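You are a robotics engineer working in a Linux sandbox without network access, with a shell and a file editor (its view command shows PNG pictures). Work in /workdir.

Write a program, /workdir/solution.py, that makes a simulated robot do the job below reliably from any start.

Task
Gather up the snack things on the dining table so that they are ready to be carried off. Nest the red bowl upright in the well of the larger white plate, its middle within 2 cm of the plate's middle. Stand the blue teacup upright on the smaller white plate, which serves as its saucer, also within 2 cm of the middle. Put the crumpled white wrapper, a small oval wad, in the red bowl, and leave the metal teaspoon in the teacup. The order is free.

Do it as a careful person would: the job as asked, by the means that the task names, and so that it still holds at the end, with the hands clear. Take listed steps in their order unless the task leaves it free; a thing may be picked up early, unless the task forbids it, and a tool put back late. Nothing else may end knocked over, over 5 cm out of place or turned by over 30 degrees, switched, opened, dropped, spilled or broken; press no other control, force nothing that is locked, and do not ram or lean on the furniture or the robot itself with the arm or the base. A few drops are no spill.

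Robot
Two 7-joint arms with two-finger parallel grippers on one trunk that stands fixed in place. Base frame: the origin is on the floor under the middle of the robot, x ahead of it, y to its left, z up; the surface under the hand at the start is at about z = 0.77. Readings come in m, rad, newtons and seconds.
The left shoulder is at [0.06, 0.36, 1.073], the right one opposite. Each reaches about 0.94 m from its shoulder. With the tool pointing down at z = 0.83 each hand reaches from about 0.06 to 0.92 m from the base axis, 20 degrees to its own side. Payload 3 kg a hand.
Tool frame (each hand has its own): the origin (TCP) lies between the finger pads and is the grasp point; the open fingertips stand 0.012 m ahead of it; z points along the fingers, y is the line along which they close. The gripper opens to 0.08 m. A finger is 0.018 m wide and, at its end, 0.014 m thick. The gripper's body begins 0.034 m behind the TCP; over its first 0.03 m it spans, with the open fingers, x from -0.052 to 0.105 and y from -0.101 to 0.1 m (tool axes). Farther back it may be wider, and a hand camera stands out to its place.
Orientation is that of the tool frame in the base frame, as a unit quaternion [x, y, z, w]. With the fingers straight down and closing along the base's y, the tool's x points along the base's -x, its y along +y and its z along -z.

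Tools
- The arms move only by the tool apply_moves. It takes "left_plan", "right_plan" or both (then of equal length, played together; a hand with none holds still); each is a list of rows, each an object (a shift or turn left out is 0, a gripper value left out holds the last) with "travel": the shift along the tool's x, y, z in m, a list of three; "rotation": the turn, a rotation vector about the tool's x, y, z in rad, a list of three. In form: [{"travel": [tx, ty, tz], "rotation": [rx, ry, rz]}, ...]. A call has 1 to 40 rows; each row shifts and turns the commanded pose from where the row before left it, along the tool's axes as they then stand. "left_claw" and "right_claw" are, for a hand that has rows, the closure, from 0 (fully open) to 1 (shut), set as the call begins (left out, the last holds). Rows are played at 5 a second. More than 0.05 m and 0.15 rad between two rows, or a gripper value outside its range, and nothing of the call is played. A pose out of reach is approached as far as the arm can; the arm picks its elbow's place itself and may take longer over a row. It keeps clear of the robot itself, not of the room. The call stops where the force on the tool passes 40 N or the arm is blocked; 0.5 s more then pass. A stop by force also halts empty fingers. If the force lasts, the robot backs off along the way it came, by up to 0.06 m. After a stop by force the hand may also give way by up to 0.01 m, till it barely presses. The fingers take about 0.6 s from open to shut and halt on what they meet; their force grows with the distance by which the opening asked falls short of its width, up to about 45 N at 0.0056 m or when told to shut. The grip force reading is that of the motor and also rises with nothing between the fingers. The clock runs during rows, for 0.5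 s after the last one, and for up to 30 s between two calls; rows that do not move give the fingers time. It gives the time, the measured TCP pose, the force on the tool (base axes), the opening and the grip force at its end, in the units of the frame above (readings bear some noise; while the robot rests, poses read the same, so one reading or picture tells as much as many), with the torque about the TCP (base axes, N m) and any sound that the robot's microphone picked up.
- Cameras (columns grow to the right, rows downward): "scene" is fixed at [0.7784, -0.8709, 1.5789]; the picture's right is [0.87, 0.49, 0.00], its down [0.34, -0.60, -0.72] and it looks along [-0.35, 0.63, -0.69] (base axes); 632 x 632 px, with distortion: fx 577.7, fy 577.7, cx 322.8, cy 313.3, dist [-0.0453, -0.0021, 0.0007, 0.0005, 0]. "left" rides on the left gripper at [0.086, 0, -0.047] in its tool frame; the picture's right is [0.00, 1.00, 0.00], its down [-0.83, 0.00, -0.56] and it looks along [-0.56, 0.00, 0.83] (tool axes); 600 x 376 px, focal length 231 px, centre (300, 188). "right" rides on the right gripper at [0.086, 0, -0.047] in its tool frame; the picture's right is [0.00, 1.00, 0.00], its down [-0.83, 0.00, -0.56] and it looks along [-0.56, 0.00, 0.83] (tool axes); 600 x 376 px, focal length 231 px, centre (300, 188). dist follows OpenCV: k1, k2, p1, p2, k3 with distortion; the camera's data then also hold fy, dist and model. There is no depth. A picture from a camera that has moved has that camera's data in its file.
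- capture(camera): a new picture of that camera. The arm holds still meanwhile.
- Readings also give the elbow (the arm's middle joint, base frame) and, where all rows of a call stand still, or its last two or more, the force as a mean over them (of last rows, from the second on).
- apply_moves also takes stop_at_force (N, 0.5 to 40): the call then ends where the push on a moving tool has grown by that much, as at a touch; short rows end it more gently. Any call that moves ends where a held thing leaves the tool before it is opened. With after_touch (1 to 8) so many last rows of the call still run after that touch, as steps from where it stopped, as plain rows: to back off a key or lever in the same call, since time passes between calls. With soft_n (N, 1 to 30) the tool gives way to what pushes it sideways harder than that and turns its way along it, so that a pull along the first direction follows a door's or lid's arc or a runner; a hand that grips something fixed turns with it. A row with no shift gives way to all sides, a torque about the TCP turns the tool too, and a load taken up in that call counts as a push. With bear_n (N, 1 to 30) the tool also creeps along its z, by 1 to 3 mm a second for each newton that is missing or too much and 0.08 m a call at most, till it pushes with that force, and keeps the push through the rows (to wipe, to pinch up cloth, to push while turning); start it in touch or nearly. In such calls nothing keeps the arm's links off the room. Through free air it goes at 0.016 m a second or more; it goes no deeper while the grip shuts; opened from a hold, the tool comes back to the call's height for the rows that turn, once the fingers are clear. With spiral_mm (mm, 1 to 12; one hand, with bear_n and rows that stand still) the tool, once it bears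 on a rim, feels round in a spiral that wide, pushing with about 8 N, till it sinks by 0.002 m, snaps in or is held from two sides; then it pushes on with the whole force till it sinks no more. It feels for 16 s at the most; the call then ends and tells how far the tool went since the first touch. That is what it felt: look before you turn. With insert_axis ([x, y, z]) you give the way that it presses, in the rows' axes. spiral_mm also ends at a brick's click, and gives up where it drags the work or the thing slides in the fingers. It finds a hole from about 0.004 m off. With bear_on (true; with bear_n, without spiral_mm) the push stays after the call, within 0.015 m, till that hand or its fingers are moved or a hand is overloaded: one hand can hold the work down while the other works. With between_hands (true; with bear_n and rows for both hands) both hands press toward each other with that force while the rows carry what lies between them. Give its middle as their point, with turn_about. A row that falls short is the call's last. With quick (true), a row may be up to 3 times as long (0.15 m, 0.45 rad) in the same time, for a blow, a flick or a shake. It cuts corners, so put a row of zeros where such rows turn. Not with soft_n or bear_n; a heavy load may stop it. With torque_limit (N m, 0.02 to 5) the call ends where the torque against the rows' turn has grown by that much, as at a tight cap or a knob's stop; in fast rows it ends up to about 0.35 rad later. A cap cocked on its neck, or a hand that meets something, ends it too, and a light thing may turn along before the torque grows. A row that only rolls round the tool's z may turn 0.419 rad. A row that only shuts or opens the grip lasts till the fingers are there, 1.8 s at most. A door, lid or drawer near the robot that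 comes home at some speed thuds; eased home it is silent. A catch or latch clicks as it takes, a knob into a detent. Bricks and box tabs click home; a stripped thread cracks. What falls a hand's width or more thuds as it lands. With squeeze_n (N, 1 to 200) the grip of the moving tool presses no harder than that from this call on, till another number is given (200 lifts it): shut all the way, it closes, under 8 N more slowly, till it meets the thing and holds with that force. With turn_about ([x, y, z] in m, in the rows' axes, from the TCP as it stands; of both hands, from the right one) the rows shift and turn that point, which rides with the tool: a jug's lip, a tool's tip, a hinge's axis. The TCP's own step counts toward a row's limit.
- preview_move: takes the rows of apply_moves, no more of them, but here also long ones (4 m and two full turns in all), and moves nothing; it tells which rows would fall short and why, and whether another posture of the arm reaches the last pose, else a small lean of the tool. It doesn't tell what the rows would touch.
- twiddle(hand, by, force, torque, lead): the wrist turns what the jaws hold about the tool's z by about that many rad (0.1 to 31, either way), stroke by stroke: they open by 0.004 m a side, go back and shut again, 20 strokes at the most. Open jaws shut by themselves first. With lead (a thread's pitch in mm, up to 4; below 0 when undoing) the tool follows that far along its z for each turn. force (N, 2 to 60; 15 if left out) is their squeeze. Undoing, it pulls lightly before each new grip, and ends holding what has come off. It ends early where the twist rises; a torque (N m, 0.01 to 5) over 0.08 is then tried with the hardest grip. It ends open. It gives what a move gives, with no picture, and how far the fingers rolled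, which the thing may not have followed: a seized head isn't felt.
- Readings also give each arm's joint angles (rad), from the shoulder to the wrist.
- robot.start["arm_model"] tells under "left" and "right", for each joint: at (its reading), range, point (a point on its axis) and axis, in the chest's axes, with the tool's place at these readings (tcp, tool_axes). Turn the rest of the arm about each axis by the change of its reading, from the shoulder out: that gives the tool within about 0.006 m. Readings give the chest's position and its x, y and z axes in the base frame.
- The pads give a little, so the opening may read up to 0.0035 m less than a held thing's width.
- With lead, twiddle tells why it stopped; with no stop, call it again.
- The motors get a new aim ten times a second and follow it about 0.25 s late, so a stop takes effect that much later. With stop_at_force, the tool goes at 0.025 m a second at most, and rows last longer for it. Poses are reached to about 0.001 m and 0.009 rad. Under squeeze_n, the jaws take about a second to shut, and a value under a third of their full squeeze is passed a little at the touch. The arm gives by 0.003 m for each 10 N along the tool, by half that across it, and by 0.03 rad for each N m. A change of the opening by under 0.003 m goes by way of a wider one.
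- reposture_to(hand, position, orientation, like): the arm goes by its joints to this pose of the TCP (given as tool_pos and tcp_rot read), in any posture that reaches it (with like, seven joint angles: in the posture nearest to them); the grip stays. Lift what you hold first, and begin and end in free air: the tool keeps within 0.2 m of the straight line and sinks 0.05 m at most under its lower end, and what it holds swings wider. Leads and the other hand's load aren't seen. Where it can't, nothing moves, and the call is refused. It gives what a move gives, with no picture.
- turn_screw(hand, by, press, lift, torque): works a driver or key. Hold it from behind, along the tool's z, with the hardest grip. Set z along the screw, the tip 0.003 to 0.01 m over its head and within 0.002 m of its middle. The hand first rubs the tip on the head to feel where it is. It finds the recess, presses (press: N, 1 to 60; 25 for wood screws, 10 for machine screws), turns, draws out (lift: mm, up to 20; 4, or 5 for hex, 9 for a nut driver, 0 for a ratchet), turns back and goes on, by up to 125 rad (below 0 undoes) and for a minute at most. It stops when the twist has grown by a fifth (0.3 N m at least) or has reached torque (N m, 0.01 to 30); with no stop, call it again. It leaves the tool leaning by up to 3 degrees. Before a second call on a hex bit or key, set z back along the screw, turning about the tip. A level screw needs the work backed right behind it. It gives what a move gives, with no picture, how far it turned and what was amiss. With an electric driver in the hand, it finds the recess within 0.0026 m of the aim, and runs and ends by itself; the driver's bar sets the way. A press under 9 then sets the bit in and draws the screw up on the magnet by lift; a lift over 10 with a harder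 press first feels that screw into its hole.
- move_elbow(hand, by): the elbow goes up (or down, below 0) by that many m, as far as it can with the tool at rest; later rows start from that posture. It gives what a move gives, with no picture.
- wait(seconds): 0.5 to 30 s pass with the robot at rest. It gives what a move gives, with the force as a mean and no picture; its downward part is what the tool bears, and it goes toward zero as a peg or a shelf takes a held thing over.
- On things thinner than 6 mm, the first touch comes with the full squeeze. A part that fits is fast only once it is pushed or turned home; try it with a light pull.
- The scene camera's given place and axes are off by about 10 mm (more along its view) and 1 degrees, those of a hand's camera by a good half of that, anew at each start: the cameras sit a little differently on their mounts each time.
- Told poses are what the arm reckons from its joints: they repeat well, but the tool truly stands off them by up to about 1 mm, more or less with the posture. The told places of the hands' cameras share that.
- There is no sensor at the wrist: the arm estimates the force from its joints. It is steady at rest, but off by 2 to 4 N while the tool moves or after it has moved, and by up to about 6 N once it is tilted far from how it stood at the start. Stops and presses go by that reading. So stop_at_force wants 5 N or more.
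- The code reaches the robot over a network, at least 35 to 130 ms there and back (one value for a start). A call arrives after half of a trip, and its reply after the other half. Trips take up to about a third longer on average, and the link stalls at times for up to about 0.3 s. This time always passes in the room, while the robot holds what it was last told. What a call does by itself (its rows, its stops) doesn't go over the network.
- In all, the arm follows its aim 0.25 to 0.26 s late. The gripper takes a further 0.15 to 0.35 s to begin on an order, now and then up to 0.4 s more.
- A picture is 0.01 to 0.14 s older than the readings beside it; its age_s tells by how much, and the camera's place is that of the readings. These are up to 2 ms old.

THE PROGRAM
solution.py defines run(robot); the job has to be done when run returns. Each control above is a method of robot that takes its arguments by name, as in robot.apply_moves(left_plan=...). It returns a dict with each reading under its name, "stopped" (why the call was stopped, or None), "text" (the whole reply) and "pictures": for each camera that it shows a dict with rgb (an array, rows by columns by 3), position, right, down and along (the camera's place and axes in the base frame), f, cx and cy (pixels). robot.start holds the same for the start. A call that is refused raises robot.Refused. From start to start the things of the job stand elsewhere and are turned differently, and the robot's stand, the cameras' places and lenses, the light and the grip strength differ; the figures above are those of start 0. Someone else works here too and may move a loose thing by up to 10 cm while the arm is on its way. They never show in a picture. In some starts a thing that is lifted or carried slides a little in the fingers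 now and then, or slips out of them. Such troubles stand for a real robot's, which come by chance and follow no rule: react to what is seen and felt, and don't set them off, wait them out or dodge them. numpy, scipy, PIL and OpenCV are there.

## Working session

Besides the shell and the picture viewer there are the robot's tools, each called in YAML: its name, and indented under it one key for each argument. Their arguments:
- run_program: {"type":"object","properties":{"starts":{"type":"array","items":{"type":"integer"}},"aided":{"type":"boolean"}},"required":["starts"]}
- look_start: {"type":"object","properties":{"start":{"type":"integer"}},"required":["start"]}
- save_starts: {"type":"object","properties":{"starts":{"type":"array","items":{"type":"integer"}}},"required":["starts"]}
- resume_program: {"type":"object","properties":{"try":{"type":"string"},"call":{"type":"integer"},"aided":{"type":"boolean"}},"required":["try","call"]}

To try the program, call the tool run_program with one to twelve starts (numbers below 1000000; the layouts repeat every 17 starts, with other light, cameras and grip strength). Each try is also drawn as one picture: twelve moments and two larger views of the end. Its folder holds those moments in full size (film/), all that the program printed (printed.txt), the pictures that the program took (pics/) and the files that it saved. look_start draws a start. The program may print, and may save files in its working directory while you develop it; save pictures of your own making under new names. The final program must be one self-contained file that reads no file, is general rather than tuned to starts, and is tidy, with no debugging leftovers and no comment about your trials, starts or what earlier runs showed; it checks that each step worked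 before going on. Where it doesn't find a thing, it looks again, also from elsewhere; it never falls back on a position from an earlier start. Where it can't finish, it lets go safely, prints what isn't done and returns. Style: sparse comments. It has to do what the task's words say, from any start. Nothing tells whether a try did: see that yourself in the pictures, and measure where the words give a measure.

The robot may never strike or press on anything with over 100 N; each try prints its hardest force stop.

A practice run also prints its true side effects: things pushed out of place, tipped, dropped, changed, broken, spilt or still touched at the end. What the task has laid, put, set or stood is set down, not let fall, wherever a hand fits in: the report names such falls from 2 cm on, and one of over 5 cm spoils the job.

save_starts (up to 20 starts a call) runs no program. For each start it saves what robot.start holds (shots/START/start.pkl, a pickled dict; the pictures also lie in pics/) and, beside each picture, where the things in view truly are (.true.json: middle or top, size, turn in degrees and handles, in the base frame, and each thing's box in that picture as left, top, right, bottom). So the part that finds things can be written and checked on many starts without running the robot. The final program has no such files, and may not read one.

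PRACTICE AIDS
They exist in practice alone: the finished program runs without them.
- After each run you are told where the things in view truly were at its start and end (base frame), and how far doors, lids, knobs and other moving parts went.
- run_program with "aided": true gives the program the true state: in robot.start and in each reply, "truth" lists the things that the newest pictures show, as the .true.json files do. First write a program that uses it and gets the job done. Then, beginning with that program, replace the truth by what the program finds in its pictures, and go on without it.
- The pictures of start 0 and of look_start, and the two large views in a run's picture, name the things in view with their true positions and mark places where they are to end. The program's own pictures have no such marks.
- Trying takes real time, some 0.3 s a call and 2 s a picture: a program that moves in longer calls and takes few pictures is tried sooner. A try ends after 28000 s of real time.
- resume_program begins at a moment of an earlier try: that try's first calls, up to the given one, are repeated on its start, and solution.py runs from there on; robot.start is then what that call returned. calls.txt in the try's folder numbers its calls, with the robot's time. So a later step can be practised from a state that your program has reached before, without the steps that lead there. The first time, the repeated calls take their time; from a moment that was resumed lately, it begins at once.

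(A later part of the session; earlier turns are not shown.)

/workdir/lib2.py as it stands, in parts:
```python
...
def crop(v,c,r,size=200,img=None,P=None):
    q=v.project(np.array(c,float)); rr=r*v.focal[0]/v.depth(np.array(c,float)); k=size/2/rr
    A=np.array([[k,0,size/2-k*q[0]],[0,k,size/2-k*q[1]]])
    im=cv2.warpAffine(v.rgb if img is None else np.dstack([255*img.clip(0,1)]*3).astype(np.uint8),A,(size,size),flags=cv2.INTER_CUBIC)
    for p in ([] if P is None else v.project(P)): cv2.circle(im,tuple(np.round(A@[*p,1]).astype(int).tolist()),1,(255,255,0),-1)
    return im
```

run_program:
  starts: [680003,697003,714003,680002,680006,680005,680000,680001,680007,680010,680011,680014]
  aided: false

```text
start 680003: the program ran to its end; ended at 199 s after 150 calls; force stops 0; side effects: none; picture: runs/029_start680003/film.png
truly, at the start (base frame, m): stoneware bowl middle [0.71, 0.0, 0.801], turned 0.0 degrees; dinner plate middle [0.45, 0.008, 0.782], turned 90.0 degrees; teacup middle [0.352, -0.371, 0.801], turned 90.0 degrees; dessert plate middle [0.56, -0.54, 0.78], turned 0.0 degrees; crumpled wrapper middle [0.639, -0.277, 0.785], turned -140.0 degrees; teaspoon middle [0.441, -0.27, 0.777], turned 172.0 degrees; glasses case middle [0.35, -0.812, 0.839], turned 19.0 degrees
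truly, at the end (base frame, m): stoneware bowl middle [0.447, 0.013, 0.806], turned 7.0 degrees; dinner plate middle [0.45, 0.008, 0.782], turned 90.0 degrees; teacup middle [0.565, -0.533, 0.806], turned 86.0 degrees; dessert plate middle [0.56, -0.54, 0.78], turned 0.0 degrees; crumpled wrapper middle [0.446, 0.016, 0.81], turned -146.0 degrees; teaspoon middle [0.596, -0.553, 0.83], turned 165.0 degrees
cup: the cup is not where it was
wrapper: a move was stopped in row 4 (right hand): the held thing left the tool
Done: cup on the saucer
Done: bowl on the plate
Done: wrapper in the bowl
Done: spoon in the cup

start 697003: the program ran to its end; ended at 226 s after 159 calls; force stops 0; side effects: none; picture: runs/029_start697003/film.png
truly, at the start (base frame, m): stoneware bowl middle [0.71, 0.0, 0.801], turned 0.0 degrees; dinner plate middle [0.45, 0.008, 0.782], turned 90.0 degrees; teacup middle [0.352, -0.371, 0.801], turned 90.0 degrees; dessert plate middle [0.56, -0.54, 0.78], turned 0.0 degrees; crumpled wrapper middle [0.639, -0.277, 0.785], turned -140.0 degrees; teaspoon middle [0.441, -0.27, 0.777], turned 172.0 degrees; card file box middle [0.759, -0.419, 0.812], turned 12.0 degrees; padded mailer middle [0.813, -0.309, 0.871], turned 25.0 degrees; holiday card box middle [0.814, -0.202, 0.814], turned 12.0 degrees
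truly, at the end (base frame, m): stoneware bowl middle [0.447, 0.014, 0.806], turned 8.0 degrees; dinner plate middle [0.45, 0.008, 0.782], turned 90.0 degrees; teacup middle [0.564, -0.532, 0.806], turned 89.0 degrees; dessert plate middle [0.56, -0.54, 0.78], turned 0.0 degrees; crumpled wrapper middle [0.446, 0.017, 0.81], turned -144.0 degrees; teaspoon middle [0.597, -0.552, 0.831], turned 165.0 degrees
wrapper: a move was stopped in row 5 (right hand): the held thing left the tool
Done: cup on the saucer
Done: bowl on the plate
Done: wrapper in the bowl
Done: spoon in the cup

start 714003: the program ran to its end; ended at 238 s after 171 calls; force stops 0; side effects: none; picture: runs/029_start714003/film.png
truly, at the start (base frame, m): stoneware bowl middle [0.71, 0.0, 0.801], turned 0.0 degrees; dinner plate middle [0.45, 0.008, 0.782], turned 90.0 degrees; teacup middle [0.352, -0.371, 0.801], turned 90.0 degrees; dessert plate middle [0.56, -0.54, 0.78], turned 0.0 degrees; crumpled wrapper middle [0.639, -0.277, 0.785], turned -140.0 degrees; teaspoon middle [0.441, -0.27, 0.777], turned 172.0 degrees; padded mailer middle [0.813, -0.309, 0.871], turned 25.0 degrees; card file box middle [0.759, -0.419, 0.812], turned 12.0 degrees
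truly, at the end (base frame, m): stoneware bowl middle [0.447, 0.011, 0.806], turned 10.0 degrees; dinner plate middle [0.45, 0.008, 0.782], turned 90.0 degrees; teacup middle [0.562, -0.534, 0.806], turned 90.0 degrees; dessert plate middle [0.56, -0.54, 0.78], turned 0.0 degrees; crumpled wrapper middle [0.444, 0.014, 0.805], turned -133.0 degrees; teaspoon middle [0.593, -0.554, 0.829], turned 164.0 degrees
wrapper: a move was stopped in row 5 (right hand): the held thing left the tool
wrapper: the wrapper has slipped out
Done: cup on the saucer
Done: bowl on the plate
Done: wrapper in the bowl
Done: spoon in the cup

start 680002: the program ran to its end; ended at 169 s after 127 calls; force stops 0; side effects: none; picture: runs/029_start680002/film.png
truly, at the start (base frame, m): stoneware bowl middle [0.71, 0.0, 0.801], turned 0.0 degrees; dinner plate middle [0.436, -0.084, 0.782], turned 169.0 degrees; teacup middle [0.401, -0.421, 0.801], turned 90.0 degrees; dessert plate middle [0.56, -0.54, 0.78], turned 0.0 degrees; crumpled wrapper middle [0.605, -0.361, 0.785], turned 51.0 degrees; teaspoon middle [0.393, -0.303, 0.777], turned -164.0 degrees
truly, at the end (base frame, m): stoneware bowl middle [0.434, -0.079, 0.806], turned 3.0 degrees; dinner plate middle [0.436, -0.084, 0.782], turned 169.0 degrees; teacup middle [0.559, -0.536, 0.806], turned 76.0 degrees; dessert plate middle [0.56, -0.54, 0.78], turned 0.0 degrees; crumpled wrapper middle [0.438, -0.087, 0.815], turned 59.0 degrees; teaspoon middle [0.587, -0.539, 0.83], turned -165.0 degrees
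Done: cup on the saucer
Done: bowl on the plate
Done: wrapper in the bowl
Done: spoon in the cup

start 680006: the program ran to its end; ended at 198 s after 153 calls; force stops 0; side effects: none; picture: runs/029_start680006/film.png
truly, at the start (base frame, m): stoneware bowl middle [0.66, -0.05, 0.801], turned 0.0 degrees; dinner plate middle [0.362, -0.074, 0.782], turned -179.0 degrees; teacup middle [0.34, -0.488, 0.801], turned 90.0 degrees; dessert plate middle [0.51, -0.59, 0.78], turned 0.0 degrees; crumpled wrapper middle [0.568, -0.206, 0.785], turned -64.0 degrees; teaspoon middle [0.529, -0.311, 0.777], turned -166.0 degrees; holiday card box middle [0.764, -0.252, 0.814], turned 12.0 degrees; padded mailer middle [0.763, -0.359, 0.871], turned 25.0 degrees; card file box middle [0.709, -0.469, 0.812], turned 12.0 degrees
truly, at the end (base frame, m): stoneware bowl middle [0.361, -0.073, 0.806], turned 0.0 degrees; dinner plate middle [0.362, -0.074, 0.782], turned -179.0 degrees; teacup middle [0.515, -0.581, 0.806], turned 72.0 degrees; dessert plate middle [0.51, -0.59, 0.78], turned 0.0 degrees; crumpled wrapper middle [0.358, -0.07, 0.816], turned -62.0 degrees; teaspoon middle [0.541, -0.582, 0.829], turned -165.0 degrees; padded mailer middle [0.763, -0.359, 0.871], turned 25.0 degrees; card file box middle [0.709, -0.469, 0.812], turned 12.0 degrees
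bowl: the bowl is not where it was
Done: cup on the saucer
Done: bowl on the plate
Done: wrapper in the bowl
Done: spoon in the cup

start 680005: the program ran to its end; ended at 202 s after 143 calls; force stops 0; side effects: none; picture: runs/029_start680005/film.png
truly, at the start (base frame, m): stoneware bowl middle [0.71, 0.0, 0.801], turned 0.0 degrees; dinner plate middle [0.486, 0.001, 0.782], turned -176.0 degrees; teacup middle [0.399, -0.417, 0.801], turned 90.0 degrees; dessert plate middle [0.56, -0.54, 0.78], turned 0.0 degrees; crumpled wrapper middle [0.63, -0.284, 0.785], turned -28.0 degrees; teaspoon middle [0.426, -0.277, 0.777], turned 118.0 degrees
truly, at the end (base frame, m): stoneware bowl middle [0.483, 0.005, 0.806], turned 5.0 degrees; dinner plate middle [0.486, 0.001, 0.782], turned -176.0 degrees; teacup middle [0.559, -0.537, 0.806], turned 75.0 degrees; dessert plate middle [0.56, -0.54, 0.78], turned 0.0 degrees; crumpled wrapper middle [0.482, 0.002, 0.816], turned 60.0 degrees; teaspoon middle [0.573, -0.58, 0.832], turned 121.0 degrees
wrapper: a move was stopped in row 8 (right hand): the held thing left the tool
Done: cup on the saucer
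Done: bowl on the plate
Done: wrapper in the bowl
Done: spoon in the cup

start 680000: the program ran to its end; ended at 185 s after 143 calls; force stops 0; side effects: none; picture: runs/029_start680000/film.png
truly, at the start (base frame, m): stoneware bowl middle [0.66, -0.05, 0.801], turned 0.0 degrees; dinner plate middle [0.411, -0.105, 0.782], turned -160.0 degrees; teacup middle [0.34, -0.488, 0.801], turned 90.0 degrees; dessert plate middle [0.51, -0.59, 0.78], turned 0.0 degrees; crumpled wrapper middle [0.538, -0.372, 0.785], turned -4.0 degrees; teaspoon middle [0.338, -0.356, 0.777], turned -47.0 degrees; card file box middle [0.709, -0.469, 0.812], turned 12.0 degrees; padded mailer middle [0.763, -0.359, 0.871], turned 25.0 degrees
truly, at the end (base frame, m): stoneware bowl middle [0.41, -0.104, 0.806], turned 1.0 degrees; dinner plate middle [0.411, -0.105, 0.782], turned -160.0 degrees; teacup middle [0.514, -0.583, 0.806], turned 74.0 degrees; dessert plate middle [0.51, -0.59, 0.78], turned 0.0 degrees; crumpled wrapper middle [0.409, -0.106, 0.81], turned -6.0 degrees; teaspoon middle [0.489, -0.57, 0.83], turned -46.0 degrees; padded mailer middle [0.763, -0.359, 0.871], turned 25.0 degrees; card file box middle [0.709, -0.469, 0.812], turned 12.0 degrees
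wrapper: a move was stopped in row 4 (right hand): the held thing left the tool
Done: cup on the saucer
Done: bowl on the plate
Done: wrapper in the bowl
Done: spoon in the cup

start 680001: the program ran to its end; ended at 167 s after 128 calls; force stops 0; side effects: none; picture: runs/029_start680001/film.png
truly, at the start (base frame, m): stoneware bowl middle [0.71, 0.0, 0.801], turned 0.0 degrees; dinner plate middle [0.48, -0.07, 0.782], turned 0.0 degrees; teacup middle [0.37, -0.438, 0.801], turned 90.0 degrees; dessert plate middle [0.56, -0.54, 0.78], turned 0.0 degrees; crumpled wrapper middle [0.464, -0.263, 0.785], turned -170.0 degrees; teaspoon middle [0.38, -0.29, 0.777], turned 90.0 degrees; glasses case middle [0.35, -0.812, 0.839], turned 19.0 degrees; card file box middle [0.759, -0.419, 0.812], turned 12.0 degrees; holiday card box middle [0.814, -0.202, 0.814], turned 12.0 degrees
truly, at the end (base frame, m): stoneware bowl middle [0.476, -0.065, 0.806], turned 7.0 degrees; dinner plate middle [0.48, -0.07, 0.782], turned 0.0 degrees; teacup middle [0.565, -0.533, 0.806], turned 74.0 degrees; dessert plate middle [0.56, -0.54, 0.78], turned 0.0 degrees; crumpled wrapper middle [0.477, -0.062, 0.81], turned 178.0 degrees; teaspoon middle [0.56, -0.578, 0.831], turned 90.0 degrees
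Done: cup on the saucer
Done: bowl on the plate
Done: wrapper in the bowl
Done: spoon in the cup

start 680007: the program ran to its end; ended at 167 s after 125 calls; force stops 0; side effects: none; picture: runs/029_start680007/film.png
truly, at the start (base frame, m): stoneware bowl middle [0.71, -0.05, 0.801], turned 0.0 degrees; dinner plate middle [0.465, -0.091, 0.782], turned -78.0 degrees; teacup middle [0.39, -0.488, 0.801], turned 90.0 degrees; dessert plate middle [0.56, -0.59, 0.78], turned 0.0 degrees; crumpled wrapper middle [0.6, -0.299, 0.785], turned -16.0 degrees; teaspoon middle [0.398, -0.298, 0.777], turned -167.0 degrees; glasses case middle [0.35, -0.862, 0.839], turned 19.0 degrees
truly, at the end (base frame, m): stoneware bowl middle [0.462, -0.088, 0.806], turned 6.0 degrees; dinner plate middle [0.465, -0.091, 0.782], turned -78.0 degrees; teacup middle [0.558, -0.585, 0.806], turned 91.0 degrees; dessert plate middle [0.56, -0.59, 0.78], turned 0.0 degrees; crumpled wrapper middle [0.462, -0.091, 0.81], turned -2.0 degrees; teaspoon middle [0.591, -0.588, 0.831], turned -165.0 degrees
Done: cup on the saucer
Done: bowl on the plate
Done: wrapper in the bowl
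Done: spoon in the cup

start 680010: the program ran to its end; ended at 177 s after 128 calls; force stops 0; side effects: none; picture: runs/029_start680010/film.png
truly, at the start (base frame, m): stoneware bowl middle [0.71, 0.0, 0.801], turned 0.0 degrees; dinner plate middle [0.443, -0.059, 0.782], turned 180.0 degrees; teacup middle [0.354, -0.371, 0.801], turned 90.0 degrees; dessert plate middle [0.56, -0.54, 0.78], turned 0.0 degrees; crumpled wrapper middle [0.511, -0.29, 0.785], turned 93.0 degrees; teaspoon middle [0.431, -0.29, 0.777], turned 91.0 degrees; holiday card box middle [0.814, -0.202, 0.814], turned 12.0 degrees; padded mailer middle [0.813, -0.309, 0.871], turned 25.0 degrees
truly, at the end (base frame, m): stoneware bowl middle [0.439, -0.054, 0.806], turned 10.0 degrees; dinner plate middle [0.443, -0.059, 0.782], turned 180.0 degrees; teacup middle [0.565, -0.533, 0.806], turned 88.0 degrees; dessert plate middle [0.56, -0.54, 0.78], turned 0.0 degrees; crumpled wrapper middle [0.443, -0.053, 0.81], turned 110.0 degrees; teaspoon middle [0.566, -0.578, 0.83], turned 89.0 degrees
Done: cup on the saucer
Done: bowl on the plate
Done: wrapper in the bowl
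Done: spoon in the cup

start 680011: the program ran to its end; ended at 178 s after 134 calls; force stops 0; side effects: none; picture: runs/029_start680011/film.png
truly, at the start (base frame, m): stoneware bowl middle [0.71, 0.0, 0.801], turned 0.0 degrees; dinner plate middle [0.444, -0.026, 0.782], turned 24.0 degrees; teacup middle [0.39, -0.438, 0.801], turned 90.0 degrees; dessert plate middle [0.56, -0.54, 0.78], turned 0.0 degrees; crumpled wrapper middle [0.496, -0.304, 0.785], turned 43.0 degrees; teaspoon middle [0.38, -0.29, 0.777], turned 90.0 degrees; glasses case middle [0.35, -0.812, 0.839], turned 19.0 degrees; card file box middle [0.759, -0.419, 0.812], turned 12.0 degrees
truly, at the end (base frame, m): stoneware bowl middle [0.448, -0.028, 0.806], turned 0.0 degrees; dinner plate middle [0.444, -0.026, 0.782], turned 24.0 degrees; teacup middle [0.561, -0.536, 0.806], turned 76.0 degrees; dessert plate middle [0.56, -0.54, 0.78], turned 0.0 degrees; crumpled wrapper middle [0.447, -0.029, 0.814], turned 40.0 degrees; teaspoon middle [0.558, -0.581, 0.831], turned 89.0 degrees
bowl: the bowl is not where it was
Done: cup on the saucer
Done: bowl on the plate
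Done: wrapper in the bowl
Done: spoon in the cup

start 680014: the program ran to its end; ended at 173 s after 128 calls; force stops 0; side effects: none; picture: runs/029_start680014/film.png
truly, at the start (base frame, m): stoneware bowl middle [0.66, 0.0, 0.801], turned 0.0 degrees; dinner plate middle [0.43, -0.07, 0.782], turned 0.0 degrees; teacup middle [0.34, -0.438, 0.801], turned 90.0 degrees; dessert plate middle [0.51, -0.54, 0.78], turned 0.0 degrees; crumpled wrapper middle [0.403, -0.315, 0.785], turned -153.0 degrees; teaspoon middle [0.334, -0.23, 0.777], turned 1.0 degrees; glasses case middle [0.3, -0.812, 0.839], turned 19.0 degrees; card file box middle [0.709, -0.419, 0.812], turned 12.0 degrees; padded mailer middle [0.763, -0.309, 0.871], turned 25.0 degrees
truly, at the end (base frame, m): stoneware bowl middle [0.43, -0.07, 0.806], turned 1.0 degrees; dinner plate middle [0.43, -0.07, 0.782], turned 0.0 degrees; teacup middle [0.518, -0.533, 0.806], turned 67.0 degrees; dessert plate middle [0.51, -0.54, 0.78], turned 0.0 degrees; crumpled wrapper middle [0.43, -0.067, 0.81], turned -151.0 degrees; teaspoon middle [0.481, -0.545, 0.83], turned -2.0 degrees; padded mailer middle [0.763, -0.309, 0.871], turned 25.0 degrees; card file box middle [0.709, -0.419, 0.812], turned 12.0 degrees
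Done: cup on the saucer
Done: bowl on the plate
Done: wrapper in the bowl
Done: spoon in the cup
```

```bash
cd /workdir && python3 - <<'E'
import glob
from PIL import Image, ImageDraw
runs=sorted(glob.glob('runs/029_*')); im=Image.new('RGB',(1440,4*230))
for i,r in enumerate(runs):
    p=Image.open(sorted(glob.glob(r+'/pics/*_right.png'))[-1]).crop((0,20,600,308)).resize((480,230)); ImageDraw.Draw(p).text((4,214),r[14:],fill=(255,255,0)); im.paste(p,((i%3)*480,(i//3)*230))
im.save('v.png')
E
cmp solution.py runs/029_start714003/solution.py && echo "solution.py is the tested file"; grep -l "left the tool\|slipped" runs/02[4569]_*/printed.txt | sed 's/.*start//; s/\/.*//' | tr '\n' ' '; echo; grep -h "NOT\|Stopped" runs/02[4569]_*/printed.txt | wc -l
```

```text
solution.py is the tested file
3012 41017 377777 512345 561234 680000 680003 680005 697003 714003 
0
```

View /workdir/v.png

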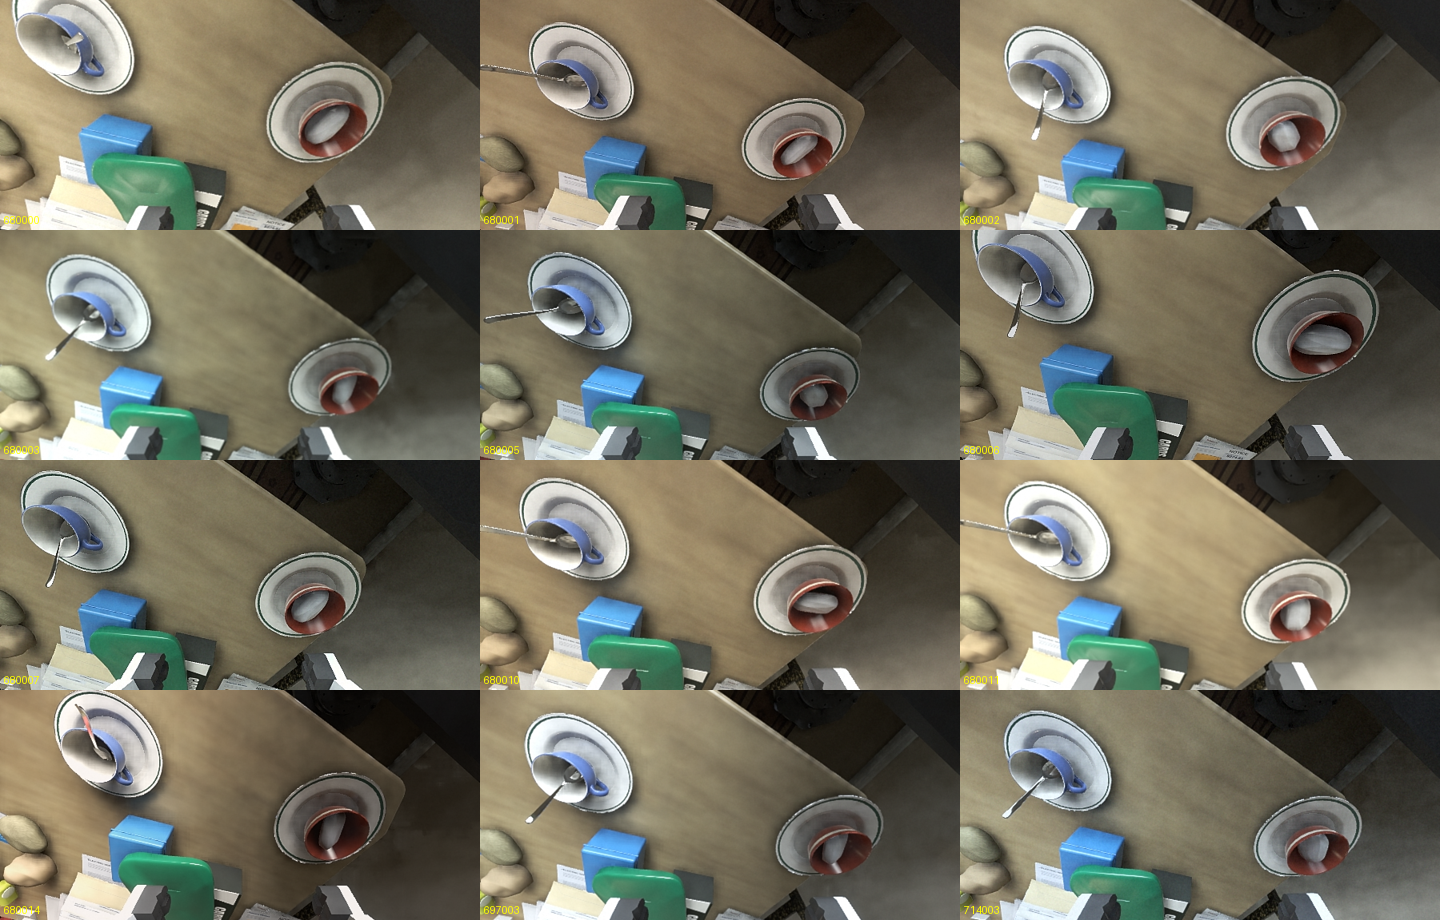

